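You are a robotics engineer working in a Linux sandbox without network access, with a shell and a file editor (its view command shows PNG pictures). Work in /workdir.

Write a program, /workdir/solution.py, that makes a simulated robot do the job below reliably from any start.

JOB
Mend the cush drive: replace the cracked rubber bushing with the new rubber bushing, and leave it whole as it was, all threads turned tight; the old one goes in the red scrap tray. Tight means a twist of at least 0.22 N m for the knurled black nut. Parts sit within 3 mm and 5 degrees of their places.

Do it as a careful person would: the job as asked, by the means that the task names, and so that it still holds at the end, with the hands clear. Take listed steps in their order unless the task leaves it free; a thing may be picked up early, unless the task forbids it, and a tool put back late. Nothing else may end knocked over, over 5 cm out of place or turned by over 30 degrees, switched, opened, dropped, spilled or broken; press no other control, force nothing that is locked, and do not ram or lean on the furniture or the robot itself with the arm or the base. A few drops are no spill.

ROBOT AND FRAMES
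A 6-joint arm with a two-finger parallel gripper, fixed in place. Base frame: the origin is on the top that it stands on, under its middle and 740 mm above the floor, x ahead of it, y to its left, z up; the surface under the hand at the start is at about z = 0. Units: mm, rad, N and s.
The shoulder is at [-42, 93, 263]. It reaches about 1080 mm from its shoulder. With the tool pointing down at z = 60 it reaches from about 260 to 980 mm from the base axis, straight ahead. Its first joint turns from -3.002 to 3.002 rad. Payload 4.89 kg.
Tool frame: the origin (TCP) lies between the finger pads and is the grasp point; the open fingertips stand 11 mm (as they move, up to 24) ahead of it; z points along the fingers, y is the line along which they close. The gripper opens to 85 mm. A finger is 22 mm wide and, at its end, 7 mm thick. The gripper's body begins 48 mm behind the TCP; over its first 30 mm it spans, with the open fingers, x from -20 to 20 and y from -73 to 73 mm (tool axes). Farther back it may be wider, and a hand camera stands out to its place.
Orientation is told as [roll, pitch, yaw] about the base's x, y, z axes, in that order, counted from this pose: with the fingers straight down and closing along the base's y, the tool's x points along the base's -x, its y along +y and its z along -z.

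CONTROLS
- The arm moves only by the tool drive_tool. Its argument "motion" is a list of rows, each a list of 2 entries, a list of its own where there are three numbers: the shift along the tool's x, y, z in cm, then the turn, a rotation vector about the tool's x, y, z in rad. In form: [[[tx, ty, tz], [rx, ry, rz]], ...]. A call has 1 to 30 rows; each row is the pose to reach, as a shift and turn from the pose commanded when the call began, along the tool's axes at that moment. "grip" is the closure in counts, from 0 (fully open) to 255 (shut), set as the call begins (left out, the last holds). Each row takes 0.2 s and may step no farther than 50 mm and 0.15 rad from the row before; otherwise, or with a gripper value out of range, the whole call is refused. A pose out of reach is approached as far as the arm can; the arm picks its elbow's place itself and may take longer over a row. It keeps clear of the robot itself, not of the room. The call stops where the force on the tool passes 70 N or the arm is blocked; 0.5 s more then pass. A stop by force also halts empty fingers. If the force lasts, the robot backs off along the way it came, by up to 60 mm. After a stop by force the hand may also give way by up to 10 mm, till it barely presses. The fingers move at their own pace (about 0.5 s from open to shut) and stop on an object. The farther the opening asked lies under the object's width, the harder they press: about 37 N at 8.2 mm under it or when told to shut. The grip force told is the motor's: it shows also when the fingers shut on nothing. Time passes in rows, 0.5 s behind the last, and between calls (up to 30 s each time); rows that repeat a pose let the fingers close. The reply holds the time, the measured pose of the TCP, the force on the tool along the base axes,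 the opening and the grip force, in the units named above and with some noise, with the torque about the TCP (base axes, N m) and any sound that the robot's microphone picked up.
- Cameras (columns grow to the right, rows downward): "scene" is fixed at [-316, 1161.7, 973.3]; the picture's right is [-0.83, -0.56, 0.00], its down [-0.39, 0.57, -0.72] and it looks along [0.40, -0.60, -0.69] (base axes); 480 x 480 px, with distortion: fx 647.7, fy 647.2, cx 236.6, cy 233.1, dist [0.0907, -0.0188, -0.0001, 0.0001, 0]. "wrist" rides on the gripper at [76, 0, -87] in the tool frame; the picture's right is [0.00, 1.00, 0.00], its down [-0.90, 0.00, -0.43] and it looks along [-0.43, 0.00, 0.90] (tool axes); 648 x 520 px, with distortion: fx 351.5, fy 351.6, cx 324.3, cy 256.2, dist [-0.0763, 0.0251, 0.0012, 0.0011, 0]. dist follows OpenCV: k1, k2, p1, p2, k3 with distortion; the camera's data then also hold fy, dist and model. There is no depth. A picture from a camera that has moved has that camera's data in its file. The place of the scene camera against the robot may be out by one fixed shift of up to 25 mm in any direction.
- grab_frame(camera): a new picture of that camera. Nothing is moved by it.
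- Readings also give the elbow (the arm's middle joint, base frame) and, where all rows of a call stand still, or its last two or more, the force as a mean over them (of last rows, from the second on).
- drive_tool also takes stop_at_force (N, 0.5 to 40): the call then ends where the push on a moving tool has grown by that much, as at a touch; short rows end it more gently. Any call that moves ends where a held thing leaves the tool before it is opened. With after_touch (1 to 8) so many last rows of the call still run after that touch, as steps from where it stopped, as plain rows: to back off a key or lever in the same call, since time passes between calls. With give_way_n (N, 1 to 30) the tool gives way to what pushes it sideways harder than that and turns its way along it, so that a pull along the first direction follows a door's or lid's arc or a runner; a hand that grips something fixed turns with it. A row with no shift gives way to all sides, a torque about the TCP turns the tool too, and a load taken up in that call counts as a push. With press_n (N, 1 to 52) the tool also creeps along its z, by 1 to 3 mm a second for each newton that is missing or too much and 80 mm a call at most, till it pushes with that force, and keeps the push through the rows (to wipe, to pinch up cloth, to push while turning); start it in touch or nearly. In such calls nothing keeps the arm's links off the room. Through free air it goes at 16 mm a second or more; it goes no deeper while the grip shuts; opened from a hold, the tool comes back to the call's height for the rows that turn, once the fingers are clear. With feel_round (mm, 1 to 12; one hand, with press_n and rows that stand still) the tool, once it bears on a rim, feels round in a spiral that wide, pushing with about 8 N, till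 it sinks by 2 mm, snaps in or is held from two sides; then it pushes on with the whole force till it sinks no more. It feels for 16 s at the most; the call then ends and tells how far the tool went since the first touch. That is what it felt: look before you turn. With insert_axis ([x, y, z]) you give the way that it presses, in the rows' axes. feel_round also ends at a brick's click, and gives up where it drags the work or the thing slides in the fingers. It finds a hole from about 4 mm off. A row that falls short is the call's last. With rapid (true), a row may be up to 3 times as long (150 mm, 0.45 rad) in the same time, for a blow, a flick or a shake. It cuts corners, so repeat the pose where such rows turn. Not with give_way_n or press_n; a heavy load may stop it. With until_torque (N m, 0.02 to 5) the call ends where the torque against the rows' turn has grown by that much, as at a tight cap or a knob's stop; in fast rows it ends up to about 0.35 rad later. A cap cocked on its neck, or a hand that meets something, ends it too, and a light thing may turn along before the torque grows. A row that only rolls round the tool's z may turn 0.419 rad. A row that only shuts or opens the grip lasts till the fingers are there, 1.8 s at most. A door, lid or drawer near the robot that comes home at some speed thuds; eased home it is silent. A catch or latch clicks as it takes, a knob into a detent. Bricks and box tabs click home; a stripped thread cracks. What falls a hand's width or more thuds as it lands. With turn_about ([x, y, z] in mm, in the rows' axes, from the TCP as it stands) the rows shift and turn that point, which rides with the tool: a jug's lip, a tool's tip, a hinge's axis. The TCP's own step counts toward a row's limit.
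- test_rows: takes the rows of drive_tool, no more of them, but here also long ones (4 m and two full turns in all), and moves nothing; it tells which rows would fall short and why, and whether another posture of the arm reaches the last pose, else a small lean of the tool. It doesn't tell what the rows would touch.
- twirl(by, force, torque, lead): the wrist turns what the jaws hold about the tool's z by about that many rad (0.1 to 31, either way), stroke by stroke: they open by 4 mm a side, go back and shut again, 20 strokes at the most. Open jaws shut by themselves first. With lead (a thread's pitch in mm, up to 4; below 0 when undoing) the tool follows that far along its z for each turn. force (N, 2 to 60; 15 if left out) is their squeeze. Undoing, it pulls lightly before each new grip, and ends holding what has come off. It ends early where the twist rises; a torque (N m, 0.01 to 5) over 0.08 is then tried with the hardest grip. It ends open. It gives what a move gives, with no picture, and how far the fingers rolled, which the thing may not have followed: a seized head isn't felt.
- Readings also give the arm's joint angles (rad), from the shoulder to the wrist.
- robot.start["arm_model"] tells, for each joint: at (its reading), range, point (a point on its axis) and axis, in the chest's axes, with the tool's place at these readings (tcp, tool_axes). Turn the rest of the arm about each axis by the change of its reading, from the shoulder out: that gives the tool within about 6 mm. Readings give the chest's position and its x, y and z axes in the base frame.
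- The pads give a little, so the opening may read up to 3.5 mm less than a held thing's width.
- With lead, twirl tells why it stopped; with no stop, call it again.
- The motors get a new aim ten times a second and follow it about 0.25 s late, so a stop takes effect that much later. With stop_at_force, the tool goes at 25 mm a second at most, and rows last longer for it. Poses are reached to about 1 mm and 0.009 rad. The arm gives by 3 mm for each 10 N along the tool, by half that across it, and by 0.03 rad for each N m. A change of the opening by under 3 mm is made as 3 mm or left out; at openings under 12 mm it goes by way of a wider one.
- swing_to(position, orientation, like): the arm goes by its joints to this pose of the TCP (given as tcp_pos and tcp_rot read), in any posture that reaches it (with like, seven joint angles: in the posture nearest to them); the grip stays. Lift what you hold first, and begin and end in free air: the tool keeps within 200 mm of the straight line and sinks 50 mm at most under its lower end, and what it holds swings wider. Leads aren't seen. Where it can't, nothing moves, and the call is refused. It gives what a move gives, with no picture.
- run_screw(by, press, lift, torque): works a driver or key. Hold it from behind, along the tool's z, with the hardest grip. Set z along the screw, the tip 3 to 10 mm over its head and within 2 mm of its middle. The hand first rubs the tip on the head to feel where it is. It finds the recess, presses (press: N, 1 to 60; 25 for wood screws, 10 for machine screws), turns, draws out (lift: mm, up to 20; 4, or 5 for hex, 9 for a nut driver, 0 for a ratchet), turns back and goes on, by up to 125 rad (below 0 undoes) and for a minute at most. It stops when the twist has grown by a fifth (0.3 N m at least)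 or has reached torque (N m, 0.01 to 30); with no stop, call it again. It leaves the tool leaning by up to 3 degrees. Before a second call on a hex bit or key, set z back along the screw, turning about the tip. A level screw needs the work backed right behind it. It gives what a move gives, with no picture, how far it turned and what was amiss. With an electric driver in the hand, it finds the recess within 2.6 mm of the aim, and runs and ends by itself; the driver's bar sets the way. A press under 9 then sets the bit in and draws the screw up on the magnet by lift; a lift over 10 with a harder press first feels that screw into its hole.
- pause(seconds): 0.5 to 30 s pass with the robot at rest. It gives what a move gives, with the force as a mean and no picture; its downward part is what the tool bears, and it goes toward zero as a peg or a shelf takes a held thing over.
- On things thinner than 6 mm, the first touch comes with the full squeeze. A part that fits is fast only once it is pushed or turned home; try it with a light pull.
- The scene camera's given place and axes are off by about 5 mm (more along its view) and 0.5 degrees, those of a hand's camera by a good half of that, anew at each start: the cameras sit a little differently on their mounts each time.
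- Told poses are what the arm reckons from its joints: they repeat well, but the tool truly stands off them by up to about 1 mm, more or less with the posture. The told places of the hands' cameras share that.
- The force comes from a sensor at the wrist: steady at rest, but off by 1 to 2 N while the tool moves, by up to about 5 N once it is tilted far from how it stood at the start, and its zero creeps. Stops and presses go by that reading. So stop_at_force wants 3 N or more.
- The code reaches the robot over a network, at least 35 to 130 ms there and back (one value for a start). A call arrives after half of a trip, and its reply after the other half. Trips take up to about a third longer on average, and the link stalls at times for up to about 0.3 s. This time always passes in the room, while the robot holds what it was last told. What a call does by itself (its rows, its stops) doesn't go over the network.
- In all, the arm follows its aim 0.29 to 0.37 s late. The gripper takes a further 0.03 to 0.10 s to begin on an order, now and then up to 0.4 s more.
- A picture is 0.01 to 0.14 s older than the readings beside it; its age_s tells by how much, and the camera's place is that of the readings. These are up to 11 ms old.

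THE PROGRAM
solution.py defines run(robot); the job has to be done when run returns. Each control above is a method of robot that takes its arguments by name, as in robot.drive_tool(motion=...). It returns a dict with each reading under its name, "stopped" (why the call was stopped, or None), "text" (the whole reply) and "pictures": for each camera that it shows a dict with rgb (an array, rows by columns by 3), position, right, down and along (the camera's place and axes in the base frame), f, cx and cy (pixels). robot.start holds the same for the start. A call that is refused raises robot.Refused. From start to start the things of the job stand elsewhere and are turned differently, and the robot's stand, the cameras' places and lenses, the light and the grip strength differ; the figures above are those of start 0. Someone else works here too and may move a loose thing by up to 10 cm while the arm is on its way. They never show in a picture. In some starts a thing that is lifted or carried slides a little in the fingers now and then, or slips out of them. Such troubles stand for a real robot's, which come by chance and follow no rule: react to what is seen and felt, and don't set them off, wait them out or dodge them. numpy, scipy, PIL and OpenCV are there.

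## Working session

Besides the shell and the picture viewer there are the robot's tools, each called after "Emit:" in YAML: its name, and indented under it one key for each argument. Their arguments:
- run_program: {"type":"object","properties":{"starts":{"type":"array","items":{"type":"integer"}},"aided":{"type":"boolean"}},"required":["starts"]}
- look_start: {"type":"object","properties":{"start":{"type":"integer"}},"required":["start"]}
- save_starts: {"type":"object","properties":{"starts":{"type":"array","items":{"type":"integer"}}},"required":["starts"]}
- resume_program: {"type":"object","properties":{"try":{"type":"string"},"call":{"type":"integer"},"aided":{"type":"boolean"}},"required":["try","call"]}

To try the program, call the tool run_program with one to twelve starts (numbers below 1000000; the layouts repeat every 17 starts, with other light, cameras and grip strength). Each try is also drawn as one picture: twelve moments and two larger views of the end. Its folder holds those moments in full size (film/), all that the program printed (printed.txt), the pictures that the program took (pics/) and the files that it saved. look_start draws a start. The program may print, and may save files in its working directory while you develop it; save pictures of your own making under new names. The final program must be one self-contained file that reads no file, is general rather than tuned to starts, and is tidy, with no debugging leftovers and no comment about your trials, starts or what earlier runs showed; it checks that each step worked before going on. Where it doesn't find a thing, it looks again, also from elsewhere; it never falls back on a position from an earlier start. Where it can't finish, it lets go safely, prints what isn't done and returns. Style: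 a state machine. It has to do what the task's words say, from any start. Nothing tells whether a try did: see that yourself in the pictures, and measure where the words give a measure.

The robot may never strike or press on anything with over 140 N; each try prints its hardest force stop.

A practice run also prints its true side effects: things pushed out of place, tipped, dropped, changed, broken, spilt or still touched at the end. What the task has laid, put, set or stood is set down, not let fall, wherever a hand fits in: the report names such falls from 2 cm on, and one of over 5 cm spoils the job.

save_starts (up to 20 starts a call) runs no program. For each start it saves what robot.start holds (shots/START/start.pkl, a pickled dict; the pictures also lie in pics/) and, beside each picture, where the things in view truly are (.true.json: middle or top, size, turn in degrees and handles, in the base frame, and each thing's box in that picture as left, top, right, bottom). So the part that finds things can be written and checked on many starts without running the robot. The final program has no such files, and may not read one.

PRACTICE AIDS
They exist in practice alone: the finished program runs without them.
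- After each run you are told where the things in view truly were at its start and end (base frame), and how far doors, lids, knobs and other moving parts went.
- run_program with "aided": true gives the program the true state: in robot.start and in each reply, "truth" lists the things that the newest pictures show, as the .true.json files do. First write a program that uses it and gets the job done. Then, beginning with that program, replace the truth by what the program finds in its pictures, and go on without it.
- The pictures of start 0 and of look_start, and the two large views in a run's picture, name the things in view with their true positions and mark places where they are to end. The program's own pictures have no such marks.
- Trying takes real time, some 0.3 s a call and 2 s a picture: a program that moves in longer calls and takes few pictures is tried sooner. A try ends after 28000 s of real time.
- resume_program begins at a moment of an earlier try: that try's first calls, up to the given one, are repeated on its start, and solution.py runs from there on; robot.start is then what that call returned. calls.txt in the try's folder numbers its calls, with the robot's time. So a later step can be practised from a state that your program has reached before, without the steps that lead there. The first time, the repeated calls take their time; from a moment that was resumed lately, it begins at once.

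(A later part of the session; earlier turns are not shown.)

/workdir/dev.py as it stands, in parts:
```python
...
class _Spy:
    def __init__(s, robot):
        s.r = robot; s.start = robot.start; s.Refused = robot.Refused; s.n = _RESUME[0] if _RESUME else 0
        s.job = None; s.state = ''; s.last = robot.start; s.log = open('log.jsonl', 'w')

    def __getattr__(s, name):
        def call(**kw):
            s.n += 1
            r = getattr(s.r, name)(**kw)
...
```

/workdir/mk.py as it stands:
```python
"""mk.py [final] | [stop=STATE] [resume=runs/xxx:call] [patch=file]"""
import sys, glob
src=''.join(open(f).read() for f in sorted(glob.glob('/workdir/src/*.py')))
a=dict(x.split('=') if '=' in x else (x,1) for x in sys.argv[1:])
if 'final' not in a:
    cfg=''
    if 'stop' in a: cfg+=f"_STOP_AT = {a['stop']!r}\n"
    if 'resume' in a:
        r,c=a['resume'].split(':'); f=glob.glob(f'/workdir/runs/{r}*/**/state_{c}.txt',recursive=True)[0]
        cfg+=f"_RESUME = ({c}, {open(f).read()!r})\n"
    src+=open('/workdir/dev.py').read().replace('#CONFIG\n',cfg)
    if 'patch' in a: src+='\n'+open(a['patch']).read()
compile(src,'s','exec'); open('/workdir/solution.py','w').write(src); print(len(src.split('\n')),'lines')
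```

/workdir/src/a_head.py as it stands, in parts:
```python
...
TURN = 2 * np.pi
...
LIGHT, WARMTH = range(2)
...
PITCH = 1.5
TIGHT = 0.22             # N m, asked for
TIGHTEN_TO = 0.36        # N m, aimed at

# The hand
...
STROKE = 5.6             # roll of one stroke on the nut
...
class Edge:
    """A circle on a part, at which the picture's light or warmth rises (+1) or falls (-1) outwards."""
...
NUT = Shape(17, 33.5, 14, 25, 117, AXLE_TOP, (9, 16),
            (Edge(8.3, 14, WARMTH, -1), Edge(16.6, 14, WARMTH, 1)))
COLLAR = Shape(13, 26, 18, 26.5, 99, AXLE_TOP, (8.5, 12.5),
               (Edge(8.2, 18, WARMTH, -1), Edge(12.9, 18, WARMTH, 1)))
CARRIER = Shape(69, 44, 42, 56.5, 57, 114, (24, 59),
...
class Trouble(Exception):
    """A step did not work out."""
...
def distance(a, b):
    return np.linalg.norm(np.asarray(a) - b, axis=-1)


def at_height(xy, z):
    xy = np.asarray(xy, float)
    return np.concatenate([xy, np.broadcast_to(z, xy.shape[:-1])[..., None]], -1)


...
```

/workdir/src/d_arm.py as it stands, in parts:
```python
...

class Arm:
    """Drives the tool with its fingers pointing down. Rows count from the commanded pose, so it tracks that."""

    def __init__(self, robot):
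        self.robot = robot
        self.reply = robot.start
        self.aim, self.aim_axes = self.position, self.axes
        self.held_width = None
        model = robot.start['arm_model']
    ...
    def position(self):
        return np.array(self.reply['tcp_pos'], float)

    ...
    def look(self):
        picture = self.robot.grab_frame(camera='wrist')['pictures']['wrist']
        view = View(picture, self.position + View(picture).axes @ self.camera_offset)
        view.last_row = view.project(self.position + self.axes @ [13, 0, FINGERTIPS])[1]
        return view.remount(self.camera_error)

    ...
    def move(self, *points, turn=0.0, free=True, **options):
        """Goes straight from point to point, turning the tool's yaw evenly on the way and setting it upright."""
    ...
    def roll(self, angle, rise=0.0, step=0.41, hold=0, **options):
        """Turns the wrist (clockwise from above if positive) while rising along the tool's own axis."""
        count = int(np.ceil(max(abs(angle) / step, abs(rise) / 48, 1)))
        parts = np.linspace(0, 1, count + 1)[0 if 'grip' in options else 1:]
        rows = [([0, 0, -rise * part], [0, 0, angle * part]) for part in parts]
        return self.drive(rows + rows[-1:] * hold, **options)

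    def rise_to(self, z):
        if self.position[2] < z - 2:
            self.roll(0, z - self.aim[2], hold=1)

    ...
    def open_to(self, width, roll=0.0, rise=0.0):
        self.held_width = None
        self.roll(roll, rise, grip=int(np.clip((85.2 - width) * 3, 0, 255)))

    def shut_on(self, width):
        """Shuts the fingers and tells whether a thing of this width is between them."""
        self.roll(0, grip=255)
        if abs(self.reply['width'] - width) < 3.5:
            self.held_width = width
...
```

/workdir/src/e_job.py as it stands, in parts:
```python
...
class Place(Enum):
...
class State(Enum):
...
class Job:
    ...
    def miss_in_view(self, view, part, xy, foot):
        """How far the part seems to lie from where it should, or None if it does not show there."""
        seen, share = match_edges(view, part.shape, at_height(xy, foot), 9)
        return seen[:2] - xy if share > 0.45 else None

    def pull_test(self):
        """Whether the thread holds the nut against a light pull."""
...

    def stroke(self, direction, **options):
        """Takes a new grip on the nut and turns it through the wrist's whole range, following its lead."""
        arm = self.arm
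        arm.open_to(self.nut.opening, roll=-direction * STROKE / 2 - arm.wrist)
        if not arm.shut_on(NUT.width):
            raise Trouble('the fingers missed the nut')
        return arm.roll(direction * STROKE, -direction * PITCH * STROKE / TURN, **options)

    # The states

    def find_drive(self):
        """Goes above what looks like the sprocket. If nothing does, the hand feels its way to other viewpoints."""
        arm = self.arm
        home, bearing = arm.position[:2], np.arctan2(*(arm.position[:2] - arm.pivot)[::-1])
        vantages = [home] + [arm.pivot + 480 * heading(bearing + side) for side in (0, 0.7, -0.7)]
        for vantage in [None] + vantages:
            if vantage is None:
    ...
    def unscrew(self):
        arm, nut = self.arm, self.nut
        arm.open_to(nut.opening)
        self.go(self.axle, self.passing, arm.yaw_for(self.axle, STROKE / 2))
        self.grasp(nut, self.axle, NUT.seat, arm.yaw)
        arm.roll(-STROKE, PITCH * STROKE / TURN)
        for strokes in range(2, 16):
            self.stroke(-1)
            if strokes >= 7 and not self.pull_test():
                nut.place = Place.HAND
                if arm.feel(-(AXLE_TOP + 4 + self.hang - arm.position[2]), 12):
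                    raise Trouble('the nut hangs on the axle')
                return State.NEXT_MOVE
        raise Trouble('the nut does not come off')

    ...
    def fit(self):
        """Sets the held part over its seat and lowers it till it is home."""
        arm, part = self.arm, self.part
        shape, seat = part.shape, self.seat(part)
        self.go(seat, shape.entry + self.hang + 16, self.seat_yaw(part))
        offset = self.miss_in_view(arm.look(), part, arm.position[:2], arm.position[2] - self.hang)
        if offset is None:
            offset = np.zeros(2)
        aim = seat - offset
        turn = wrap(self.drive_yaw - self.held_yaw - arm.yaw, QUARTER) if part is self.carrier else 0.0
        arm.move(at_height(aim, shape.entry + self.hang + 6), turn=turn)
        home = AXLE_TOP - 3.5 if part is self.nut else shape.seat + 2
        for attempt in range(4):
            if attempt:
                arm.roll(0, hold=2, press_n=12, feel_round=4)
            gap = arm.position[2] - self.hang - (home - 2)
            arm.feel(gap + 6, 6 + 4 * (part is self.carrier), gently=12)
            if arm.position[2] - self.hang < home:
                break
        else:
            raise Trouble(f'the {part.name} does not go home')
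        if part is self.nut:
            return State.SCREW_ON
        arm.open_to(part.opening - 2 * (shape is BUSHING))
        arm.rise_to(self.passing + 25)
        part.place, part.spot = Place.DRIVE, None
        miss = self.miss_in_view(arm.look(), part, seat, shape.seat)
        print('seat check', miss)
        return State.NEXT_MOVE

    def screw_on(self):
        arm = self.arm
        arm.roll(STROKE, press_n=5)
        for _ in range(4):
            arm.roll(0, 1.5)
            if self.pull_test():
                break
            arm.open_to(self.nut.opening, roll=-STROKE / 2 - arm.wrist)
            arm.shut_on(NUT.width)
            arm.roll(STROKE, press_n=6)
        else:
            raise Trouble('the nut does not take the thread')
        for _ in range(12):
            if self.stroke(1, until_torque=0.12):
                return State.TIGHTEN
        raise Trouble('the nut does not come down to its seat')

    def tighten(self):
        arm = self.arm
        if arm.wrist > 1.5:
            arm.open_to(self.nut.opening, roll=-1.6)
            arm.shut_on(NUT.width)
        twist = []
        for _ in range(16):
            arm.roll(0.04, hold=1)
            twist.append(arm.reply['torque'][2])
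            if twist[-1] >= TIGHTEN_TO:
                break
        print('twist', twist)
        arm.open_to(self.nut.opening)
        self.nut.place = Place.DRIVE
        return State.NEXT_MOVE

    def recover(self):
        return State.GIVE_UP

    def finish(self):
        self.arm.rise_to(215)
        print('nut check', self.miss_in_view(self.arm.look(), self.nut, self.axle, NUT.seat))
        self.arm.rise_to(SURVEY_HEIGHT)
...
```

```bash
cd /workdir && grep -l twirl runs/*/calls.txt; grep -h -i -B1 -A3 "twirl" runs/0{02,03,04,05,06,07,08,09,10}*/printed.txt | cut -c1-420 | head -50
```

```text
runs/003_start0/calls.txt
runs/004_start0/calls.txt
     knurled black nut [155.0, 600.0, 124.0] -90.0 0
twirl {'by': -6.28, 'lead': -2, 'force': 30, 'torque': 1.0} -> None clock: 44.9 | tcp_pos: [154.5, 600.3, 141.0] | tcp_rot: [0.01, 0.0, 3.134] | contact_force: [0.4, 0.0, -0.5] | mean force: [0.48, 0.06, -0.5] | torque: [0.01, 0.05, -0.01] | width: 50.8 | finger_force: 0.1 | fingers rolled: -6.283 | strokes: 3 ['mean force', 'fingers rolled', 'strokes']
     knurled black nut [155.0, 600.0, 126.0] -90.0 0
twirl {'by': -6.28, 'lead': -2, 'force': 30, 'torque': 1.0} -> None clock: 80.0 | tcp_pos: [155.5, 600.3, 142.6] | tcp_rot: [0.003, 0.002, 3.121] | contact_force: [-0.1, 0.1, -0.4] | mean force: [-0.05, -0.02, -0.41] | torque: [0.0, -0.02, 0.0] | width: 50.8 | finger_force: 0.2 | fingers rolled: -6.283 | strokes: 3 ['mean force', 'fingers rolled', 'strokes']
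     knurled black nut [155.0, 600.0, 127.0] -91.0 0
--
twirl {'by': -6.28, 'lead': -1.5, 'force': 30, 'torque': 1.0} -> None clock: 114.4 | tcp_pos: [155.0, 600.2, 144.6] | tcp_rot: [-0.002, 0.007, 3.119] | contact_force: [0.4, 0.3, -0.7] | mean force: [0.42, 0.24, -0.43] | torque: [-0.04, 0.05, -0.02] | width: 50.8 | finger_force: 0.0 | fingers rolled: -6.283 | strokes: 3 ['mean force', 'fingers rolled', 'strokes']
clock: 114.4
tcp_pos: [155.0, 600.2, 144.6]
tcp_rot: [-0.002, 0.007, 3.119]
--
     knurled black nut [155.0, 600.0, 128.0] -92.0 0
twirl {'by': -6.28, 'lead': -1.5, 'force': 30, 'torque': 1.0} -> None clock: 149.6 | tcp_pos: [155.0, 599.9, 146.1] | tcp_rot: [-0.009, 0.003, 3.117] | contact_force: [0.6, -0.3, -0.4] | mean force: [0.62, -0.19, -0.41] | torque: [0.06, 0.09, -0.02] | width: 50.8 | finger_force: 0.0 | fingers rolled: -6.283 | strokes: 3 ['mean force', 'fingers rolled', 'strokes']
clock: 149.6
tcp_pos: [155.0, 599.9, 146.1]
tcp_rot: [-0.009, 0.003, 3.117]
--
     knurled black nut [155.0, 600.0, 130.0] -92.0 0
twirl {'by': -6.28, 'lead': -1.5, 'force': 30, 'torque': 1.0} -> None clock: 184.8 | tcp_pos: [154.9, 600.0, 147.9] | tcp_rot: [-0.005, 0.004, 3.12] | contact_force: [0.4, -0.1, -0.3] | mean force: [0.39, -0.11, -0.36] | torque: [0.02, 0.05, 0.01] | width: 50.8 | finger_force: 0.0 | fingers rolled: -6.283 | strokes: 3 ['mean force', 'fingers rolled', 'strokes']
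clock: 184.8
tcp_pos: [154.9, 600.0, 147.9]
tcp_rot: [-0.005, 0.004, 3.12]
--
     knurled black nut [155.0, 600.0, 131.0] -92.0 0
twirl {'by': -6.28, 'lead': -1.5, 'force': 30, 'torque': 1.0} -> None clock: 220.1 | tcp_pos: [154.9, 600.0, 150.1] | tcp_rot: [-0.009, -0.002, 3.121] | contact_force: [0.0, 0.3, -0.8] | mean force: [0.01, 0.31, -0.82] | torque: [-0.02, 0.0, 0.0] | width: 50.8 | finger_force: 0.1 | fingers rolled: -6.283 | strokes: 3 ['mean force', 'fingers rolled', 'strokes']
clock: 220.1
tcp_pos: [154.9, 600.0, 150.1]
tcp_rot: [-0.009, -0.002, 3.121]
--
     knurled black nut [155.0, 600.0, 133.0] -92.0 0
twirl {'by': -6.28, 'lead': -1.5, 'force': 30, 'torque': 1.0} -> it has come off its thread and is still held clock: 238.4 | tcp_pos: [156.1, 600.3, 155.5] | tcp_rot: [-0.014, 0.002, -2.468] | contact_force: [0.5, 0.1, -1.4] | torque: [0.01, 0.06, 0.0] | width: 34.0 | finger_force: 37.3 | fingers rolled: -3.84 | strokes: 2 | stopped: it has come off its thread and is still held ['fingers rolled', 'strokes']
clock: 238.4
tcp_pos: [156.1, 600.3, 155.5]
tcp_rot: [-0.014, 0.002, -2.468]
```

```bash
cd /workdir && python3 - <<'E'
import re
def sub(f,a,b):
    s=open(f).read(); assert s.count(a)==1,(f,a,s.count(a)); open(f,'w').write(s.replace(a,b))
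sub('src/a_head.py','Edge(8.3, 14, WARMTH, -1), Edge(16.6, 14, WARMTH, 1)','Edge(7.9, 14, WARMTH, -1), Edge(16.75, 14, WARMTH, 1)')
sub('src/a_head.py','Edge(8.2, 18, WARMTH, -1), Edge(12.9, 18, WARMTH, 1)','Edge(8, 18, WARMTH, -1), Edge(13, 18, WARMTH, 1)')
sub('src/a_head.py','''TIGHT = 0.22             # N m, asked for
TIGHTEN_TO = 0.36        # N m, aimed at
''','''TIGHT = 0.22             # N m, asked for
TIGHTEN_TO = 0.38        # N m, aimed at
''')
sub('src/d_arm.py','''        self.roll(roll, rise, grip=int(np.clip((85.2 - width) * 3, 0, 255)))

    def shut_on(self, width):
        """Shuts the fingers and tells whether a thing of this width is between them."""
        self.roll(0, grip=255)
''','''        self.roll(roll, rise, grip=closure(width))

    def shut_on(self, width, lightly=False):
        """Shuts the fingers and tells whether a thing of this width is between them."""
        self.roll(0, grip=closure(width - 2.5 if lightly else 0))
''')
sub('src/d_arm.py','''class Arm:''','''def closure(width):
    return int(np.clip((85.2 - width) * 3, 0, 255))


class Arm:''')
s=open('src/e_job.py').read()
a=s.index('    def screw_on(self):'); b=s.index('    def recover(self):')
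s=s[:a]+'''    def screw_on(self):
        """Starts the nut on the thread under a light push, and runs it down in a grip that slips before it strains."""
        arm = self.arm
        for attempt in range(4):
            if attempt:
                self.regrip(-STROKE / 2)
            arm.roll(STROKE, press_n=5)
            arm.roll(0, 1.5)
            if self.pull_test():
                break
        else:
            raise Trouble('the nut does not take the thread')
        arm.open_to(self.nut.opening)
        arm.move(at_height(self.axle, arm.position[2]))
        for _ in range(12):
            self.regrip(-STROKE / 2, lightly=True)
            if arm.roll(STROKE, -PITCH * STROKE / TURN, until_torque=0.12):
                return State.TIGHTEN
        raise Trouble('the nut does not come down to its seat')

    def tighten(self):
        arm = self.arm
        self.regrip(min(arm.wrist, 0.0))
        twist = []
        for _ in range(24):
            arm.roll(0.04, hold=2)
            twist.append(arm.reply['torque'][2])
            if twist[-1] >= TIGHTEN_TO:
                break
        print('twist', twist)
        arm.open_to(self.nut.opening)
        self.nut.place = Place.DRIVE
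        return State.NEXT_MOVE

'''+s[b:]
a=s.index('    def stroke(self'); b=s.index('    # The states')
s=s[:a]+'''    def regrip(self, wrist, lightly=False):
        """Lets go of the nut on the axle and takes it again with the wrist at this angle."""
        self.arm.open_to(self.nut.opening, roll=wrist - self.arm.wrist)
        if not self.arm.shut_on(NUT.width, lightly):
            raise Trouble('the fingers missed the nut')

'''+s[b:]
s=s.replace('''            self.stroke(-1)
''','''            self.regrip(STROKE / 2)
            arm.roll(-STROKE, PITCH * STROKE / TURN)
''')
s=s.replace('''        if offset is None:
            offset = np.zeros(2)
''','''        print('offset', offset)
        if offset is None or distance(offset, 0) < 2.2:
            offset = np.zeros(2)
''').replace('if share > 0.45 else None','if share > 0.3 else None')
s=s.replace('''    def recover(self):
''','''    def recover(self):
        self.arm.roll(0, hold=6)
        self.arm.look()
        self.arm.rise_to(260)
        self.arm.look()
''')
open('src/e_job.py','w').write(s)
sub('dev.py','''                s.last = r
''','''                s.last = r
                s.moves.write(_json.dumps(dict(n=s.n, state=s.state, part=s.job.moves[0][0].name if s.job.moves else '', tcp=r['tcp_pos'], rot=r['tcp_rot'], w=r['width'], held=s.job.arm.held_width, pics=list(r.get('pictures') or []),
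                    truth={t['name']: [t['centre'], t['yaw'], t['tilt']] for t in r.get('truth', []) if 'centre' in t}), default=float) + '\\n'); s.moves.flush()
''')
sub('dev.py',"s.log = open('log.jsonl', 'w')","s.log = open('log.jsonl', 'w'); s.moves = open('moves.jsonl', 'w')")
E
python3 mk.py; cat /tmp/t3.py | head -40; head -c 1500 runs/016_start5/log.jsonl
```

```text
1162 lines
import sys,time; sys.path.insert(0,'/workdir')
from tv import *
m=np.load('/tmp/m0.npy')[:6]
F=['runs/007_start0/pics/%03d_wrist'%i for i in (61,87,95)]+['runs/009_start0/pics/%03d_wrist'%i for i in (117,122,126,143)]+['runs/002_start0/pics/%03d_wrist'%i for i in (8,15)]
for f in F:
    v=View(loadpic(f),last_row=300).remount(m); t=time.time()
    print(f,[(n,small_parts(v,sh,(155,600),300)) for n,sh in (('nut',NUT),('collar',COLLAR),('bush',BUSHING))],round(time.time()-t,1))
for s in range(57):
    d=pickle.load(open(f'/workdir/shots/{s}/start.pkl','rb')); T=truth(s)
    v=View(d['pictures']['wrist'],last_row=300); c=T['gold sprocket carrier']['centre'][:2]
    b=np.array(T['new rubber bushing']['centre']) if 'new rubber bushing' in T else None
    vis=b is not None and v.sample(v.red,b[None])[1][0]
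    R=[small_parts(v,sh,c,400) for sh in (NUT,COLLAR,BUSHING)]
    if vis or any(R): print(s,vis,b is not None and v.project(b).round(),[[round(distance(p,b[:2] if b is not None else 0),1).item() for p in r] for r in R])
{"n": 3, "state": "FIND_DRIVE", "part": "nut", "cam": "wrist", "tcp": [569.1, -155.6, 340.1], "rot": [0.0, -0.002, 0.0], "width": 85.2, "err": [0.0, 0.0, 0.0, 0.0, 0.0, 0.0], "off": [-0.7934360621500999, -31.599374913235273, -111.83832064327538], "hang": 0.0, "axle": null, "yaw": null, "truth": [{"name": "new rubber bushing", "centre": [463.0, -139.0, 16.0], "size": [28.0, 28.0, 32.0], "yaw": -42.0, "tilt": 0, "foot_top_z": [0.0, 32.0]}, {"name": "black rubber bushing", "centre": [570.0, -115.0, 61.0], "size": [28.0, 28.0, 32.0], "yaw": 0.0, "tilt": 0, "foot_top_z": [45.0, 77.0]}, {"name": "black rubber bushing", "centre": [570.0, -175.0, 61.0], "size": [28.0, 28.0, 32.0], "yaw": 0.0, "tilt": 0, "foot_top_z": [45.0, 77.0]}, {"name": "gold sprocket carrier", "centre": [600.0, -145.0, 78.0], "size": [138.0, 138.0, 42.0], "yaw": 0.0, "tilt": 0, "foot_top_z": [57.0, 99.0]}, {"name": "axle collar", "centre": [600.0, -145.0, 108.0], "size": [26.0, 26.0, 18.0], "yaw": 0.0, "tilt": 0, "foot_top_z": [99.0, 117.0]}, {"name": "knurled black nut", "centre": [600.0, -145.0, 124.0], "size": [34.0, 34.0, 14.0], "yaw": 0.0, "tilt": 0, "foot_top_z": [117.0, 131.0]}, {"name": "cracked rubber bushing", "centre": [630.0, -175.0, 61.0], "size": [28.0, 28.0, 32.0], "yaw": 0.0, "tilt": 0, "foot_top_z": [45.0, 77.0]}, {"name": "red scrap tray inside", "top": [810.0, -160.0, 4.0], "size": [124.0, 94.0], "yaw": 0.0}, {"name": "red scrap tray", "centre": [810.0, -160.0, 15.0], "size": [140.0, 110.0, 30
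```

Emit:
run_program:
  starts: [0,2,3,4,6,7]
  aided: true

```text
start 0: the program ran to its end; ended at 347 s after 185 calls; force stops 0; side effects: none; picture: runs/017_start0/film.png
truly, at the start (base frame, mm): new rubber bushing middle [278.0, 594.0, 16.0], turned -83.0 degrees; black rubber bushing middle [125.0, 630.0, 61.0], turned -90.0 degrees; gold sprocket carrier middle [155.0, 600.0, 78.0], turned -90.0 degrees; axle collar middle [155.0, 600.0, 108.0], turned -90.0 degrees; knurled black nut middle [155.0, 600.0, 124.0], turned -90.0 degrees; red scrap tray inside top [140.0, 390.0, 4.0], turned -90.0 degrees; leaflet middle [474.0, 552.0, 133.0], turned -81.0 degrees; red scrap tray middle [140.0, 390.0, 15.0], turned -90.0 degrees
truly, at the end (base frame, mm): black rubber bushing middle [125.0, 630.0, 61.0], turned -90.0 degrees; gold sprocket carrier middle [155.0, 600.0, 78.0], turned -90.0 degrees; axle collar middle [155.0, 600.0, 108.0], turned -135.0 degrees; knurled black nut middle [155.0, 600.0, 124.0], turned 112.0 degrees; cracked rubber bushing middle [143.0, 392.0, 20.0], turned -90.0 degrees; red scrap tray inside top [140.0, 390.0, 4.0], turned -90.0 degrees; red scrap tray middle [140.0, 390.0, 15.0], turned -90.0 degrees; leaflet middle [474.0, 552.0, 133.0], turned -81.0 degrees; blue brake shoes box middle [-55.0, 820.0, 16.0], turned -88.0 degrees
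2,-2.299] q-2.8 F[-0.2,0.2,-0.1] T0.02 w45.6  
  164 t293.7 2r {'grip': 162} p[155.5,600.3,148.2] r[0.004,-0.002,-2.299] q-2.8 F[0.74,-1.77,0.21] T0.03 w33.6  
  165 t298.0 14r {'until_torque': 0.12} p[155.5,600.3,146.8] r[-0.002,-0.002,-1.612] q2.8 F[0.7,0.2,-0.1] T0.05 w33.6  
  166 t302.0 15r {'grip': 119} p[155.1,600.7,146.5] r[0.002,-0.005,-2.297] q-2.8 F[0.4,-0.3,-0.2] T0.02 w44.7  
  167 t303.6 2r {'grip': 162} p[155.7,600.4,146.5] r[-0.002,-0.003,-2.297] q-2.8 F[1.62,-1.9,0.23] T0.01 w34.0  
  168 t307.9 14r {'until_torque': 0.12} p[155.3,600.2,145.0] r[-0.003,0.0,-1.613] q2.8 F[0.5,0.5,-0.1] T0.05 w34.0  
  169 t311.9 15r {'grip': 119} p[155.2,600.5,145.1] r[0.002,-0.003,-2.295] q-2.8 F[-0.1,-0.3,-0.4] T0.01 w45.1  
  170 t313.4 2r {'grip': 162} p[155.5,600.2,145.2] r[-0.002,-0.001,-2.297] q-2.8 F[0.51,-1.13,0.24] T0.01 w32.8  
  171 t317.0 14r {'until_torque': 0.12} p[155.3,600.5,143.8] r[-0.002,0.0,-1.606] q2.8 F[0.0,0.2,-0.6] T0.04 w32.8  
  172 t321.0 15r {'grip': 119} p[155.1,600.7,144.2] r[0.002,-0.003,-2.299] q-2.8 F[0.3,0.2,-0.5] T0.02 w45.1  
  173 t322.5 2r {'grip': 162} p[155.5,600.4,144.2] r[0.002,-0.003,-2.299] q-2.8 F[0.29,-0.27,-0.24] T0.01 w33.6  
  174 t327.3 14r {'until_torque': 0.12} p[155.3,600.4,142.7] r[-0.005,0.0,-1.61] q2.8 F[1.1,0.3,-0.9] T0.06 w33.6  
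  175 t331.2 15r {'grip': 119} p[155.1,600.6,143.1] r[0.0,-0.002,-2.297] q-2.8 F[0.0,0.2,-0.7] T0.02 w46.0  
  176 t332.8 2r {'grip': 162} p[155.4,600.4,143.2] r[0.002,-0.002,-2.299] q-2.8 F[1.37,-1.65,-0.08] T0.01 w34.0  
  177 t336.0 14r {'until_torque': 0.12} p[154.6,600.3,141.5] r[-0.004,0.0,-0.485] q1.7 F[0.2,0.2,0.0] T-0.02 w33.6 TORQUE 
== TIGHTEN nut (after call 177)
  178 t338.1 6r {'grip': 119} p[154.5,600.3,141.3] r[0.0,0.0,1.203] q-0.0 F[0.4,0.2,-0.6] T0.02 w45.6  
  179 t339.5 2r {'grip': 255} p[155.1,600.1,141.5] r[-0.002,0.0,1.199] q-0.0 F[2.28,-0.9,-0.17] T-0.05 w32.8  
  180 t340.8 3r  p[155.3,600.6,141.2] r[-0.002,0.009,1.175] q0.0 F[2.39,-2.44,-0.54] T0.32 w32.8  
  181 t342.1 3r  p[155.2,600.4,141.2] r[-0.002,0.005,1.138] q0.1 F[2.91,0.43,-0.13] T0.44 w32.8  
twist [0.32, 0.44]
  182 t343.5 2r {'grip': 119} p[154.7,599.9,141.3] r[-0.002,0.005,1.12] q0.1 F[0.3,-0.05,-0.22] T0.02 w46.0  
== FINISH  (after call 182)
  183 t344.9 3r  p[154.8,600.6,215.5] r[-0.002,0.005,1.12] q0.1 F[-0.1,0.1,-1.1] T0.01 w46.0  
  184 PIC
nut check [ 0.2 -0. ]
  185 t346.6 4r  p[155.1,600.9,340.6] r[-0.002,0.005,1.12] q0.1 F[0.2,0.2,-1.2] T0.0 w46.0  
The cush drive is mended.

start 2: the program ran to its end; ended at 363 s after 190 calls; force stops 0; side effects: none; picture: runs/017_start2/film.png
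truly, at the start (base frame, mm): new rubber bushing middle [261.0, -476.0, 16.0], turned -167.0 degrees; black rubber bushing middle [350.0, -456.0, 61.0], turned -45.0 degrees; gold sprocket carrier middle [392.0, -456.0, 78.0], turned -45.0 degrees; axle collar middle [392.0, -456.0, 108.0], turned -45.0 degrees; knurled black nut middle [392.0, -456.0, 124.0], turned -45.0 degrees; red scrap tray inside top [530.0, -615.0, 4.0], turned -45.0 degrees; blue brake shoes box middle [88.0, -449.0, 16.0], turned -43.0 degrees
truly, at the end (base frame, mm): black rubber bushing middle [350.0, -456.0, 61.0], turned -45.0 degrees; gold sprocket carrier middle [392.0, -457.0, 78.0], turned -45.0 degrees; axle collar middle [393.0, -456.0, 108.0], turned -45.0 degrees; knurled black nut middle [392.0, -456.0, 124.0], turned 38.0 degrees; cracked rubber bushing middle [530.0, -613.0, 20.0], turned -45.0 degrees; red scrap tray inside top [530.0, -615.0, 4.0], turned -45.0 degrees; leaflet middle [642.0, -342.0, 133.0], turned -53.0 degrees; red scrap tray middle [530.0, -615.0, 15.0], turned -45.0 degrees; blue brake shoes box middle [88.0, -449.0, 16.0], turned -43.0 degrees
8 t311.7 15r {'grip': 119} p[392.9,-455.7,147.2] r[-0.001,0.004,1.62] q-2.8 F[-0.5,0.5,0.5] T0.02 w45.2  
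  169 t313.3 2r {'grip': 162} p[392.6,-455.9,147.3] r[-0.002,0.005,1.621] q-2.8 F[-0.83,0.04,0.62] T-0.01 w34.0  
  170 t317.8 14r {'until_torque': 0.12} p[392.7,-455.8,146.2] r[-0.002,0.004,2.299] q2.8 F[-0.4,0.3,0.9] T0.03 w34.0  
  171 t321.9 15r {'grip': 119} p[392.8,-455.7,145.9] r[-0.002,0.0,1.623] q-2.8 F[0.1,0.3,0.9] T0.01 w45.2  
  172 t324.1 2r {'grip': 162} p[392.5,-455.8,145.9] r[0.0,0.0,1.623] q-2.8 F[-0.17,0.21,0.87] T0.0 w33.3  
  173 t328.9 14r {'until_torque': 0.12} p[392.8,-455.8,144.4] r[0.0,0.0,2.306] q2.8 F[-0.3,-0.2,-0.1] T0.04 w33.3  
  174 t332.9 15r {'grip': 119} p[392.8,-456.3,144.4] r[0.0,0.0,1.62] q-2.8 F[-0.4,0.7,0.0] T0.0 w45.6  
  175 t334.3 2r {'grip': 162} p[392.6,-456.3,144.7] r[0.0,0.0,1.621] q-2.8 F[-0.39,0.64,0.59] T0.0 w33.7  
  176 t338.7 14r {'until_torque': 0.12} p[393.1,-456.2,143.4] r[0.002,0.003,2.306] q2.8 F[-0.1,-0.2,0.3] T0.04 w33.7  
  177 t342.8 15r {'grip': 119} p[392.7,-455.9,143.1] r[-0.002,-0.003,1.618] q-2.8 F[-0.4,-0.1,0.3] T0.02 w45.6  
  178 t344.1 2r {'grip': 162} p[392.7,-456.0,143.2] r[-0.002,-0.003,1.618] q-2.8 F[-0.55,-0.22,0.46] T0.03 w34.0  
  179 t347.6 14r {'until_torque': 0.12} p[392.8,-455.6,141.6] r[-0.002,0.002,-2.59] q1.4 F[-0.4,0.3,0.4] T0.01 w32.6 TORQUE 
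== TIGHTEN nut (after call 179)
  180 t349.6 5r {'grip': 119} p[392.8,-455.6,141.6] r[0.0,0.002,-1.133] q-0.0 F[0.3,0.3,0.4] T0.0 w45.2  
  181 t351.0 2r {'grip': 255} p[392.6,-455.7,141.7] r[0.0,0.0,-1.131] q-0.0 F[-0.3,0.25,0.59] T0.0 w33.7  
  182 t352.4 3r  p[392.6,-455.7,141.7] r[0.0,0.0,-1.169] q-0.0 F[0.31,0.42,0.62] T0.04 w33.7  
  183 t353.8 3r  p[392.6,-455.7,141.7] r[0.0,0.0,-1.211] q0.0 F[0.41,0.32,0.3] T0.04 w33.7  
  184 t355.2 3r  p[392.6,-455.6,141.6] r[-0.002,0.0,-1.253] q0.1 F[-0.12,-0.08,0.9] T-0.05 w33.7  
  185 t356.6 3r  p[392.6,-455.6,141.6] r[-0.002,0.0,-1.29] q0.1 F[-0.22,0.04,0.98] T0.18 w33.7  
  186 t358.0 3r  p[392.6,-455.6,141.5] r[-0.002,0.0,-1.325] q0.1 F[-0.24,0.03,1.25] T0.39 w33.7  
twist [0.04, 0.04, -0.05, 0.18, 0.39]
  187 t359.4 2r {'grip': 119} p[392.6,-455.6,141.4] r[-0.002,0.0,-1.334] q0.2 F[-0.02,0.07,0.67] T0.0 w45.6  
== FINISH  (after call 187)
  188 t360.8 3r  p[392.6,-455.7,215.4] r[-0.002,0.0,-1.334] q0.2 F[0.6,0.4,0.2] T-0.01 w45.6  
  189 PIC
nut check [0.  0.3]
  190 t362.5 4r  p[392.6,-456.1,340.7] r[-0.002,0.0,-1.334] q0.2 F[0.6,0.3,0.0] T0.0 w45.6  
The cush drive is mended.

start 3: the program ran to its end; ended at 342 s after 182 calls; force stops 0; side effects: none; picture: runs/017_start3/film.png
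truly, at the start (base frame, mm): new rubber bushing middle [398.0, -404.0, 16.0], turned 25.0 degrees; black rubber bushing middle [534.0, -273.0, 61.0], turned -45.0 degrees; black rubber bushing middle [492.0, -315.0, 61.0], turned -45.0 degrees; gold sprocket carrier middle [534.0, -315.0, 78.0], turned -45.0 degrees; axle collar middle [534.0, -315.0, 108.0], turned -45.0 degrees; knurled black nut middle [534.0, -315.0, 124.0], turned -45.0 degrees; cracked rubber bushing middle [534.0, -357.0, 61.0], turned -45.0 degrees; red scrap tray inside top [672.0, -474.0, 4.0], turned -45.0 degrees; leaflet middle [699.0, -61.0, 133.0], turned -61.0 degrees; blue brake shoes box middle [230.0, -308.0, 16.0], turned -43.0 degrees
truly, at the end (base frame, mm): new rubber bushing middle [534.0, -357.0, 61.0], turned 47.0 degrees; gold sprocket carrier middle [534.0, -315.0, 78.0], turned -45.0 degrees; axle collar middle [534.0, -315.0, 108.0], turned -68.0 degrees; knurled black nut middle [534.0, -315.0, 124.0], turned 122.0 degrees; cracked rubber bushing middle [673.0, -471.0, 20.0], turned -45.0 degrees; red scrap tray inside top [672.0, -474.0, 4.0], turned -45.0 degrees; leaflet middle [699.0, -61.0, 133.0], turned -61.0 degrees; red scrap tray middle [672.0, -474.0, 15.0], turned -45.0 degrees; blue brake shoes box middle [230.0, -308.0, 16.0], turned -43.0 degrees
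03 w33.6  
  161 t287.7 15r {'grip': 119} p[533.0,-314.4,148.3] r[-0.002,-0.004,1.974] q-2.8 F[-0.1,-0.1,-0.1] T0.0 w45.6  
  162 t289.2 2r {'grip': 162} p[533.2,-314.2,148.3] r[-0.001,0.0,1.974] q-2.8 F[0.41,0.16,-0.42] T0.0 w34.0  
  163 t293.3 14r {'until_torque': 0.12} p[533.5,-314.4,146.6] r[0.002,-0.002,2.653] q2.8 F[0.0,0.7,-0.6] T0.03 w34.0  
  164 t297.2 15r {'grip': 119} p[533.6,-314.4,146.7] r[0.0,-0.002,1.977] q-2.8 F[0.2,0.1,-0.5] T-0.03 w45.2  
  165 t298.8 2r {'grip': 162} p[533.5,-314.5,146.7] r[0.002,-0.002,1.977] q-2.8 F[-0.01,0.06,-0.01] T-0.01 w33.2  
  166 t303.5 14r {'until_torque': 0.12} p[533.4,-314.4,145.5] r[0.004,0.0,2.665] q2.8 F[-0.2,-0.1,-0.2] T0.03 w33.2  
  167 t307.5 15r {'grip': 119} p[533.0,-314.3,145.5] r[0.0,0.002,1.972] q-2.8 F[-0.2,0.0,0.0] T-0.02 w45.6  
  168 t309.1 2r {'grip': 162} p[533.2,-314.2,145.5] r[0.0,0.002,1.972] q-2.8 F[0.11,0.12,-0.16] T0.0 w33.2  
  169 t313.9 14r {'until_torque': 0.12} p[533.1,-314.2,144.1] r[0.003,0.002,2.656] q2.8 F[0.4,0.0,-0.3] T0.02 w33.2  
  170 t317.9 15r {'grip': 119} p[533.1,-314.2,144.4] r[-0.002,0.002,1.976] q-2.8 F[0.3,0.1,0.2] T0.01 w45.6  
  171 t319.4 2r {'grip': 162} p[533.1,-314.2,144.5] r[-0.002,0.002,1.978] q-2.8 F[0.08,0.08,0.02] T0.0 w34.0  
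  172 t323.4 14r {'until_torque': 0.12} p[533.3,-314.1,142.9] r[0.003,0.003,2.663] q2.8 F[-0.2,-0.3,-0.4] T0.03 w34.0  
  173 t327.3 15r {'grip': 119} p[533.4,-314.2,142.6] r[-0.003,0.0,1.974] q-2.8 F[0.1,-0.1,-0.4] T-0.02 w45.2  
  174 t328.9 2r {'grip': 162} p[533.3,-314.3,142.6] r[-0.002,0.0,1.975] q-2.8 F[-0.24,-0.22,0.04] T-0.01 w33.6  
  175 t332.8 14r {'until_torque': 0.12} p[533.3,-314.1,141.5] r[-0.002,0.002,-2.444] q1.6 F[0.1,0.6,-0.7] T-0.04 w33.6 TORQUE 
== TIGHTEN nut (after call 175)
  176 t334.8 5r {'grip': 119} p[533.2,-314.3,141.5] r[-0.002,0.004,-0.747] q-0.1 F[-0.3,0.2,0.0] T-0.02 w45.6  
  177 t336.1 2r {'grip': 255} p[533.1,-314.3,141.6] r[-0.002,0.004,-0.747] q-0.1 F[-0.32,0.15,0.36] T0.12 w32.8  
  178 t337.5 3r  p[533.1,-314.3,141.6] r[-0.002,0.004,-0.769] q-0.1 F[-0.26,-0.27,-0.09] T0.45 w32.8  
twist [0.45]
  179 t338.8 2r {'grip': 119} p[533.1,-314.3,141.5] r[-0.002,0.003,-0.787] q-0.0 F[-0.23,0.06,-0.08] T-0.03 w44.8  
== FINISH  (after call 179)
  180 t340.2 3r  p[533.3,-314.4,214.9] r[-0.002,0.003,-0.787] q-0.0 F[-0.1,0.0,-0.8] T-0.01 w45.2  
  181 PIC
nut check [ 0.1 -0.1]
  182 t341.9 4r  p[533.7,-314.6,340.2] r[-0.002,0.003,-0.787] q-0.0 F[-0.4,0.2,-0.8] T-0.01 w45.2  
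The cush drive is mended.

start 4: the program ran to its end; ended at 339 s after 187 calls; force stops 0; side effects: none; picture: runs/017_start4/film.png
truly, at the start (base frame, mm): new rubber bushing middle [650.0, -351.0, 16.0], turned 18.0 degrees; black rubber bushing middle [491.0, -399.0, 61.0], turned 135.0 degrees; black rubber bushing middle [533.0, -357.0, 61.0], turned 135.0 degrees; gold sprocket carrier middle [491.0, -357.0, 78.0], turned 135.0 degrees; axle collar middle [491.0, -357.0, 108.0], turned 135.0 degrees; knurled black nut middle [491.0, -357.0, 124.0], turned 135.0 degrees; red scrap tray inside top [354.0, -198.0, 4.0], turned 135.0 degrees; leaflet middle [231.0, -452.0, 133.0], turned 117.0 degrees; red scrap tray middle [354.0, -198.0, 15.0], turned 135.0 degrees; small yellow marked gear middle [484.0, -25.0, 9.0], turned 130.0 degrees
truly, at the end (base frame, mm): black rubber bushing middle [491.0, -399.0, 61.0], turned 135.0 degrees; black rubber bushing middle [533.0, -357.0, 61.0], turned 135.0 degrees; gold sprocket carrier middle [491.0, -357.0, 78.0], turned 135.0 degrees; axle collar middle [492.0, -357.0, 108.0], turned 19.0 degrees; knurled black nut middle [491.0, -357.0, 124.0], turned -38.0 degrees; cracked rubber bushing middle [353.0, -200.0, 20.0], turned 135.0 degrees; red scrap tray inside top [354.0, -198.0, 4.0], turned 135.0 degrees; leaflet middle [231.0, -452.0, 133.0], turned 117.0 degrees; red scrap tray middle [354.0, -198.0, 15.0], turned 135.0 degrees; blue brake shoes box middle [795.0, -364.0, 16.0], turned 137.0 degrees
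 F[-0.2,0.0,0.5] T-0.02 w45.2  
  166 t285.4 2r {'grip': 162} p[491.7,-357.0,148.2] r[0.0,-0.004,1.867] q-2.8 F[0.02,0.05,0.59] T-0.01 w34.0  
  167 t290.2 14r {'until_torque': 0.12} p[491.4,-357.1,146.7] r[0.0,0.0,2.547] q2.8 F[-0.2,0.0,0.8] T0.03 w34.0  
  168 t294.1 15r {'grip': 119} p[492.0,-357.1,146.5] r[-0.002,-0.002,1.87] q-2.8 F[-0.1,0.4,0.3] T-0.01 w45.2  
  169 t295.6 2r {'grip': 162} p[491.5,-357.4,147.0] r[0.0,-0.002,1.871] q-2.8 F[-0.88,0.0,1.01] T-0.01 w33.7  
  170 t299.5 14r {'until_torque': 0.12} p[491.7,-357.4,145.7] r[-0.004,0.003,2.555] q2.8 F[-0.2,-0.4,0.9] T0.03 w33.7  
  171 t303.6 15r {'grip': 119} p[491.7,-357.3,145.4] r[0.002,0.002,1.862] q-2.8 F[-0.3,0.1,0.4] T0.0 w45.2  
  172 t305.1 2r {'grip': 162} p[491.6,-357.3,145.4] r[0.0,0.002,1.86] q-2.8 F[-0.75,-0.13,0.68] T-0.01 w32.8  
  173 t309.8 14r {'until_torque': 0.12} p[491.5,-357.1,144.1] r[0.0,0.002,2.546] q2.8 F[0.3,-0.3,0.2] T0.04 w32.8  
  174 t313.6 15r {'grip': 119} p[491.7,-356.8,143.7] r[-0.002,-0.003,1.869] q-2.8 F[0.5,-0.5,1.0] T0.01 w45.2  
  175 t314.9 2r {'grip': 162} p[491.4,-357.0,143.7] r[-0.002,-0.002,1.867] q-2.8 F[-0.17,-0.7,0.89] T-0.02 w33.7  
  176 t319.2 14r {'until_torque': 0.12} p[491.5,-357.1,142.7] r[-0.002,-0.002,2.55] q2.8 F[0.1,-0.5,1.3] T0.02 w33.7  
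  177 t323.1 15r {'grip': 119} p[491.8,-357.0,143.2] r[-0.005,-0.002,1.866] q-2.8 F[-0.1,-0.2,-0.1] T-0.01 w46.1  
  178 t324.6 2r {'grip': 162} p[491.3,-357.2,143.1] r[-0.003,-0.002,1.866] q-2.8 F[-0.47,-0.38,0.58] T-0.02 w34.0  
  179 t328.8 14r {'until_torque': 0.12} p[491.5,-357.1,141.9] r[0.0,-0.001,-2.453] q1.5 F[0.9,0.4,-0.4] T-0.09 w32.8 TORQUE 
== TIGHTEN nut (after call 179)
  180 t330.7 5r {'grip': 119} p[491.6,-357.0,141.9] r[0.002,-0.002,-0.915] q-0.0 F[-0.3,-0.1,0.8] T0.01 w45.6  
  181 t332.0 2r {'grip': 255} p[491.5,-357.1,142.0] r[0.0,-0.002,-0.916] q-0.0 F[-0.24,0.06,0.85] T0.14 w33.2  
  182 t333.3 3r  p[491.5,-357.1,141.9] r[0.0,-0.002,-0.947] q0.0 F[-0.8,-0.13,0.38] T0.34 w33.2  
  183 t334.6 3r  p[491.4,-357.1,141.8] r[0.0,-0.001,-0.985] q0.1 F[-0.8,-0.06,0.6] T0.62 w33.2  
twist [0.34, 0.62]
  184 t335.8 2r {'grip': 119} p[491.5,-357.1,141.8] r[0.0,-0.001,-1.004] q0.1 F[-0.47,0.5,0.49] T-0.01 w45.2  
== FINISH  (after call 184)
  185 t337.1 3r  p[491.5,-356.8,215.1] r[0.0,-0.001,-1.004] q0.1 F[-0.5,-0.8,-0.1] T-0.03 w45.2  
  186 PIC
nut check [-0.2  0.3]
  187 t338.7 4r  p[491.5,-356.6,340.2] r[0.0,-0.001,-1.004] q0.1 F[-0.5,-0.8,0.1] T-0.02 w45.2  
The cush drive is mended.

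start 6: the program ran to its end; ended at 345 s after 192 calls; force stops 0; side effects: none; picture: runs/017_start6/film.png
truly, at the start (base frame, mm): new rubber bushing middle [311.0, -394.0, 16.0], turned -98.0 degrees; black rubber bushing middle [456.0, -434.0, 61.0], turned 135.0 degrees; black rubber bushing middle [498.0, -392.0, 61.0], turned 135.0 degrees; gold sprocket carrier middle [456.0, -392.0, 78.0], turned 135.0 degrees; axle collar middle [456.0, -392.0, 108.0], turned 135.0 degrees; knurled black nut middle [456.0, -392.0, 124.0], turned 135.0 degrees; red scrap tray inside top [318.0, -233.0, 4.0], turned 135.0 degrees; small yellow marked gear middle [449.0, -60.0, 9.0], turned 130.0 degrees; red scrap tray middle [318.0, -233.0, 15.0], turned 135.0 degrees; blue brake shoes box middle [760.0, -399.0, 16.0], turned 137.0 degrees
truly, at the end (base frame, mm): black rubber bushing middle [456.0, -434.0, 61.0], turned 135.0 degrees; black rubber bushing middle [498.0, -392.0, 61.0], turned 135.0 degrees; gold sprocket carrier middle [456.0, -392.0, 78.0], turned 135.0 degrees; axle collar middle [456.0, -393.0, 108.0], turned 20.0 degrees; knurled black nut middle [456.0, -392.0, 124.0], turned -15.0 degrees; cracked rubber bushing middle [319.0, -235.0, 20.0], turned 135.0 degrees; red scrap tray inside top [318.0, -233.0, 4.0], turned 135.0 degrees; red scrap tray middle [318.0, -233.0, 15.0], turned 135.0 degrees; leaflet middle [240.0, -617.0, 133.0], turned 133.0 degrees; blue brake shoes box middle [760.0, -399.0, 16.0], turned 137.0 degrees
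.0,-0.003,1.777] q-2.8 F[-0.3,0.1,0.7] T0.01 w45.2  
  171 t300.5 2r {'grip': 162} p[456.4,-393.1,147.4] r[0.002,-0.003,1.777] q-2.8 F[-2.29,0.79,1.09] T0.0 w34.0  
  172 t303.9 14r {'until_torque': 0.12} p[456.3,-392.9,146.1] r[-0.002,-0.004,2.461] q2.8 F[-0.6,-0.1,0.2] T0.03 w34.0  
  173 t307.8 15r {'grip': 119} p[456.6,-393.0,146.1] r[0.004,0.0,1.777] q-2.8 F[-0.4,0.2,-0.1] T0.0 w45.2  
  174 t309.3 2r {'grip': 162} p[456.3,-393.1,146.5] r[0.002,0.004,1.774] q-2.8 F[-1.6,-1.46,0.35] T-0.03 w33.2  
  175 t313.2 14r {'until_torque': 0.12} p[456.3,-392.9,145.0] r[0.002,0.005,2.463] q2.8 F[-0.9,0.0,0.5] T0.03 w32.8  
  176 t317.0 15r {'grip': 119} p[456.7,-393.1,144.7] r[0.003,0.002,1.773] q-2.8 F[0.0,-0.1,-0.3] T0.0 w45.6  
  177 t318.5 2r {'grip': 162} p[456.3,-393.1,144.7] r[0.005,0.003,1.773] q-2.8 F[-1.69,-1.72,-0.09] T0.0 w33.6  
  178 t322.4 14r {'until_torque': 0.12} p[456.5,-393.2,143.4] r[-0.003,0.002,2.456] q2.8 F[-1.3,-0.8,-0.1] T0.04 w33.6  
  179 t326.3 15r {'grip': 119} p[456.7,-393.3,143.2] r[0.0,-0.002,1.775] q-2.8 F[0.1,-0.3,-0.1] T0.0 w45.2  
  180 t327.8 2r {'grip': 162} p[456.4,-393.4,143.2] r[0.002,0.0,1.775] q-2.8 F[-1.4,-1.61,-0.12] T0.0 w34.0  
  181 t331.1 14r {'until_torque': 0.12} p[456.8,-392.2,141.9] r[-0.002,0.0,-2.45] q1.4 F[0.7,0.3,-0.2] T0.01 w32.8 TORQUE 
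== TIGHTEN nut (after call 181)
  182 t333.0 5r {'grip': 119} p[456.8,-392.3,141.9] r[0.0,-0.002,-0.991] q-0.0 F[-0.1,-0.4,-0.3] T0.0 w45.6  
  183 t334.3 2r {'grip': 255} p[456.2,-392.9,141.7] r[0.0,0.002,-0.991] q-0.0 F[-0.53,-0.31,-0.02] T0.02 w33.6  
  184 t335.6 3r  p[456.2,-392.9,141.7] r[0.0,0.002,-1.028] q0.0 F[-0.36,0.27,-0.38] T0.01 w33.6  
  185 t336.9 3r  p[456.2,-392.9,141.7] r[0.0,0.002,-1.07] q0.0 F[-0.18,0.15,-0.07] T0.13 w33.6  
  186 t338.2 3r  p[456.2,-392.9,141.6] r[-0.002,0.002,-1.103] q0.1 F[-0.35,0.08,0.1] T0.22 w33.6  
  187 t339.4 3r  p[456.2,-392.9,141.5] r[-0.001,0.002,-1.142] q0.1 F[-0.57,0.06,0.05] T0.31 w33.6  
  188 t340.7 3r  p[456.2,-392.9,141.5] r[-0.002,0.002,-1.178] q0.2 F[-0.56,-0.23,-0.13] T0.54 w33.6  
twist [0.01, 0.13, 0.22, 0.31, 0.54]
  189 t342.0 2r {'grip': 119} p[456.2,-392.9,141.4] r[-0.002,0.001,-1.196] q0.2 F[-0.4,-0.02,-0.38] T-0.01 w45.6  
== FINISH  (after call 189)
  190 t343.3 3r  p[456.0,-392.7,214.9] r[-0.002,0.001,-1.196] q0.2 F[-0.5,-0.1,-0.7] T-0.02 w45.6  
  191 PIC
nut check [-0.6  0.2]
  192 t344.9 4r  p[456.6,-393.0,340.3] r[-0.002,0.001,-1.196] q0.2 F[-0.6,-0.1,-0.7] T-0.02 w45.6  
The cush drive is mended.

start 7: the program ran to its end; ended at 153 s after 80 calls; force stops 0; side effects: none; picture: runs/017_start7/film.png
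truly, at the start (base frame, mm): new rubber bushing middle [525.0, -417.0, 16.0], turned -74.0 degrees; black rubber bushing middle [463.0, -357.0, 61.0], turned 135.0 degrees; gold sprocket carrier middle [421.0, -357.0, 78.0], turned 135.0 degrees; axle collar middle [421.0, -357.0, 108.0], turned 135.0 degrees; knurled black nut middle [421.0, -357.0, 124.0], turned 135.0 degrees; red scrap tray inside top [283.0, -198.0, 4.0], turned 135.0 degrees; leaflet middle [247.0, -491.0, 133.0], turned 136.0 degrees; red scrap tray middle [283.0, -198.0, 15.0], turned 135.0 degrees
truly, at the end (base frame, mm): new rubber bushing middle [525.0, -417.0, 16.0], turned -74.0 degrees; black rubber bushing middle [379.0, -357.0, 61.0], turned 135.0 degrees; black rubber bushing middle [421.0, -399.0, 61.0], turned 135.0 degrees; black rubber bushing middle [463.0, -357.0, 61.0], turned 135.0 degrees; gold sprocket carrier middle [501.0, -193.0, 21.0], turned 123.0 degrees; axle collar middle [585.0, -490.0, 9.0], turned 113.0 degrees; knurled black nut middle [382.0, -117.0, 7.0], turned -140.0 degrees; cracked rubber bushing middle [421.0, -315.0, 61.0], turned 135.0 degrees; red scrap tray inside top [283.0, -198.0, 4.0], turned 135.0 degrees; small yellow marked gear middle [414.0, -25.0, 9.0], turned 130.0 degrees; red scrap tray middle [283.0, -198.0, 15.0], turned 135.0 degrees; blue brake shoes box middle [725.0, -364.0, 16.0], turned 137.0 degrees
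-489.0, 222.0], 135.0, 0)
  61 t123.1 8r  p[584.9,-488.9,71.9] r[-0.004,0.002,1.356] q-2.3 F[-0.5,-0.1,0.1] T0.01 w26.0  
  62 t126.5 7r {'stop_at_force': 4} p[584.6,-490.0,26.7] r[-0.004,0.002,1.356] q-2.3 F[-0.8,0.0,0.8] T0.0 w26.0 TOUCH 
  63 t127.8 2r {'grip': 141} p[584.6,-490.0,26.7] r[-0.004,0.002,1.356] q-2.3 F[-0.47,-0.11,0.39] T-0.01 w37.6  
  64 t129.5 5r  p[584.2,-489.1,184.7] r[-0.004,0.002,1.356] q-2.3 F[-1.0,0.3,-0.1] T-0.03 w37.6  
== TAKE_OUT sprocket carrier (after call 64)
  65 t130.9 3r  p[584.7,-489.5,240.2] r[-0.004,0.002,1.356] q-2.3 F[0.1,-0.2,0.1] T-0.01 w37.6  
  66 t133.2 8r  p[512.6,-185.6,240.4] r[0.002,-0.003,1.356] q-2.0 F[-0.6,0.2,0.5] T0.0 w37.6  
  67 PIC ([421.0, -357.0, 78.0], 135.0, 0)
  68 t134.7 2r {'grip': 87} p[512.6,-185.8,240.4] r[0.002,-0.003,1.356] q-2.0 F[-0.5,-0.12,0.26] T0.01 w56.8  
  69 t136.6 6r  p[420.8,-357.8,184.6] r[0.004,0.002,0.779] q-1.8 F[-0.4,0.3,0.1] T0.0 w56.8  
  70 t137.9 3r  p[421.3,-356.7,129.7] r[-0.002,-0.004,0.78] q-1.8 F[-0.3,0.2,0.6] T-0.01 w56.8  
  71 t139.3 1r {'stop_at_force': 7} p[421.1,-356.7,113.0] r[-0.002,-0.004,0.78] q-1.8 F[-0.2,-0.2,0.5] T0.0 w56.8  
  72 t140.7 2r {'grip': 255} p[420.9,-357.0,113.0] r[-0.002,-0.004,0.78] q-1.8 F[-0.61,0.55,1.13] T0.01 w44.0  
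  73 t143.8 2r {'stop_at_force': 40} p[420.6,-356.5,173.4] r[-0.002,-0.004,0.78] q-1.8 F[-0.5,0.0,-5.3] T-0.02 w44.0  
== PARK sprocket carrier (after call 73)
  74 t144.9 2r  p[420.9,-357.0,216.3] r[-0.002,-0.004,0.78] q-1.8 F[-0.3,0.0,-4.9] T-0.02 w44.0  
  75 t147.5 10r  p[513.5,-185.3,101.7] r[0.002,-0.004,0.778] q-1.4 F[-0.6,0.1,0.9] T0.0 w0.0 stopped in row 10: the held thing left the tool; the commanded pose is now the measured one 
PARK: the part slipped out of the fingers
== RECOVER sprocket carrier (after call 75)
  76 t149.6 7r  p[513.3,-185.3,101.6] r[0.002,-0.004,0.778] q-1.4 F[-0.77,0.02,0.66] T0.0 w0.0  
  77 PIC ([501.0, -193.0, 21.0], 123.0, 0)
  78 t151.4 5r  p[513.5,-186.0,260.2] r[0.002,-0.004,0.778] q-1.4 F[-0.3,-0.1,0.0] T-0.02 w0.0  
  79 PIC ([501.0, -193.0, 21.0], 123.0, 0)
== GIVE_UP sprocket carrier (after call 79)
Not done: the sprocket carrier is not on the bench.
Not done: the cracked bushing is not in the scrap tray.
Not done: the new bushing is not in the drive.
Not done: the sprocket carrier is not in the drive.
Not done: the collar is not in the drive.
Not done: the nut is not in the drive.
  80 t152.8 3r  p[513.6,-185.7,340.0] r[0.002,-0.004,0.778] q-1.4 F[-0.6,0.2,0.1] T-0.02 w0.0
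```

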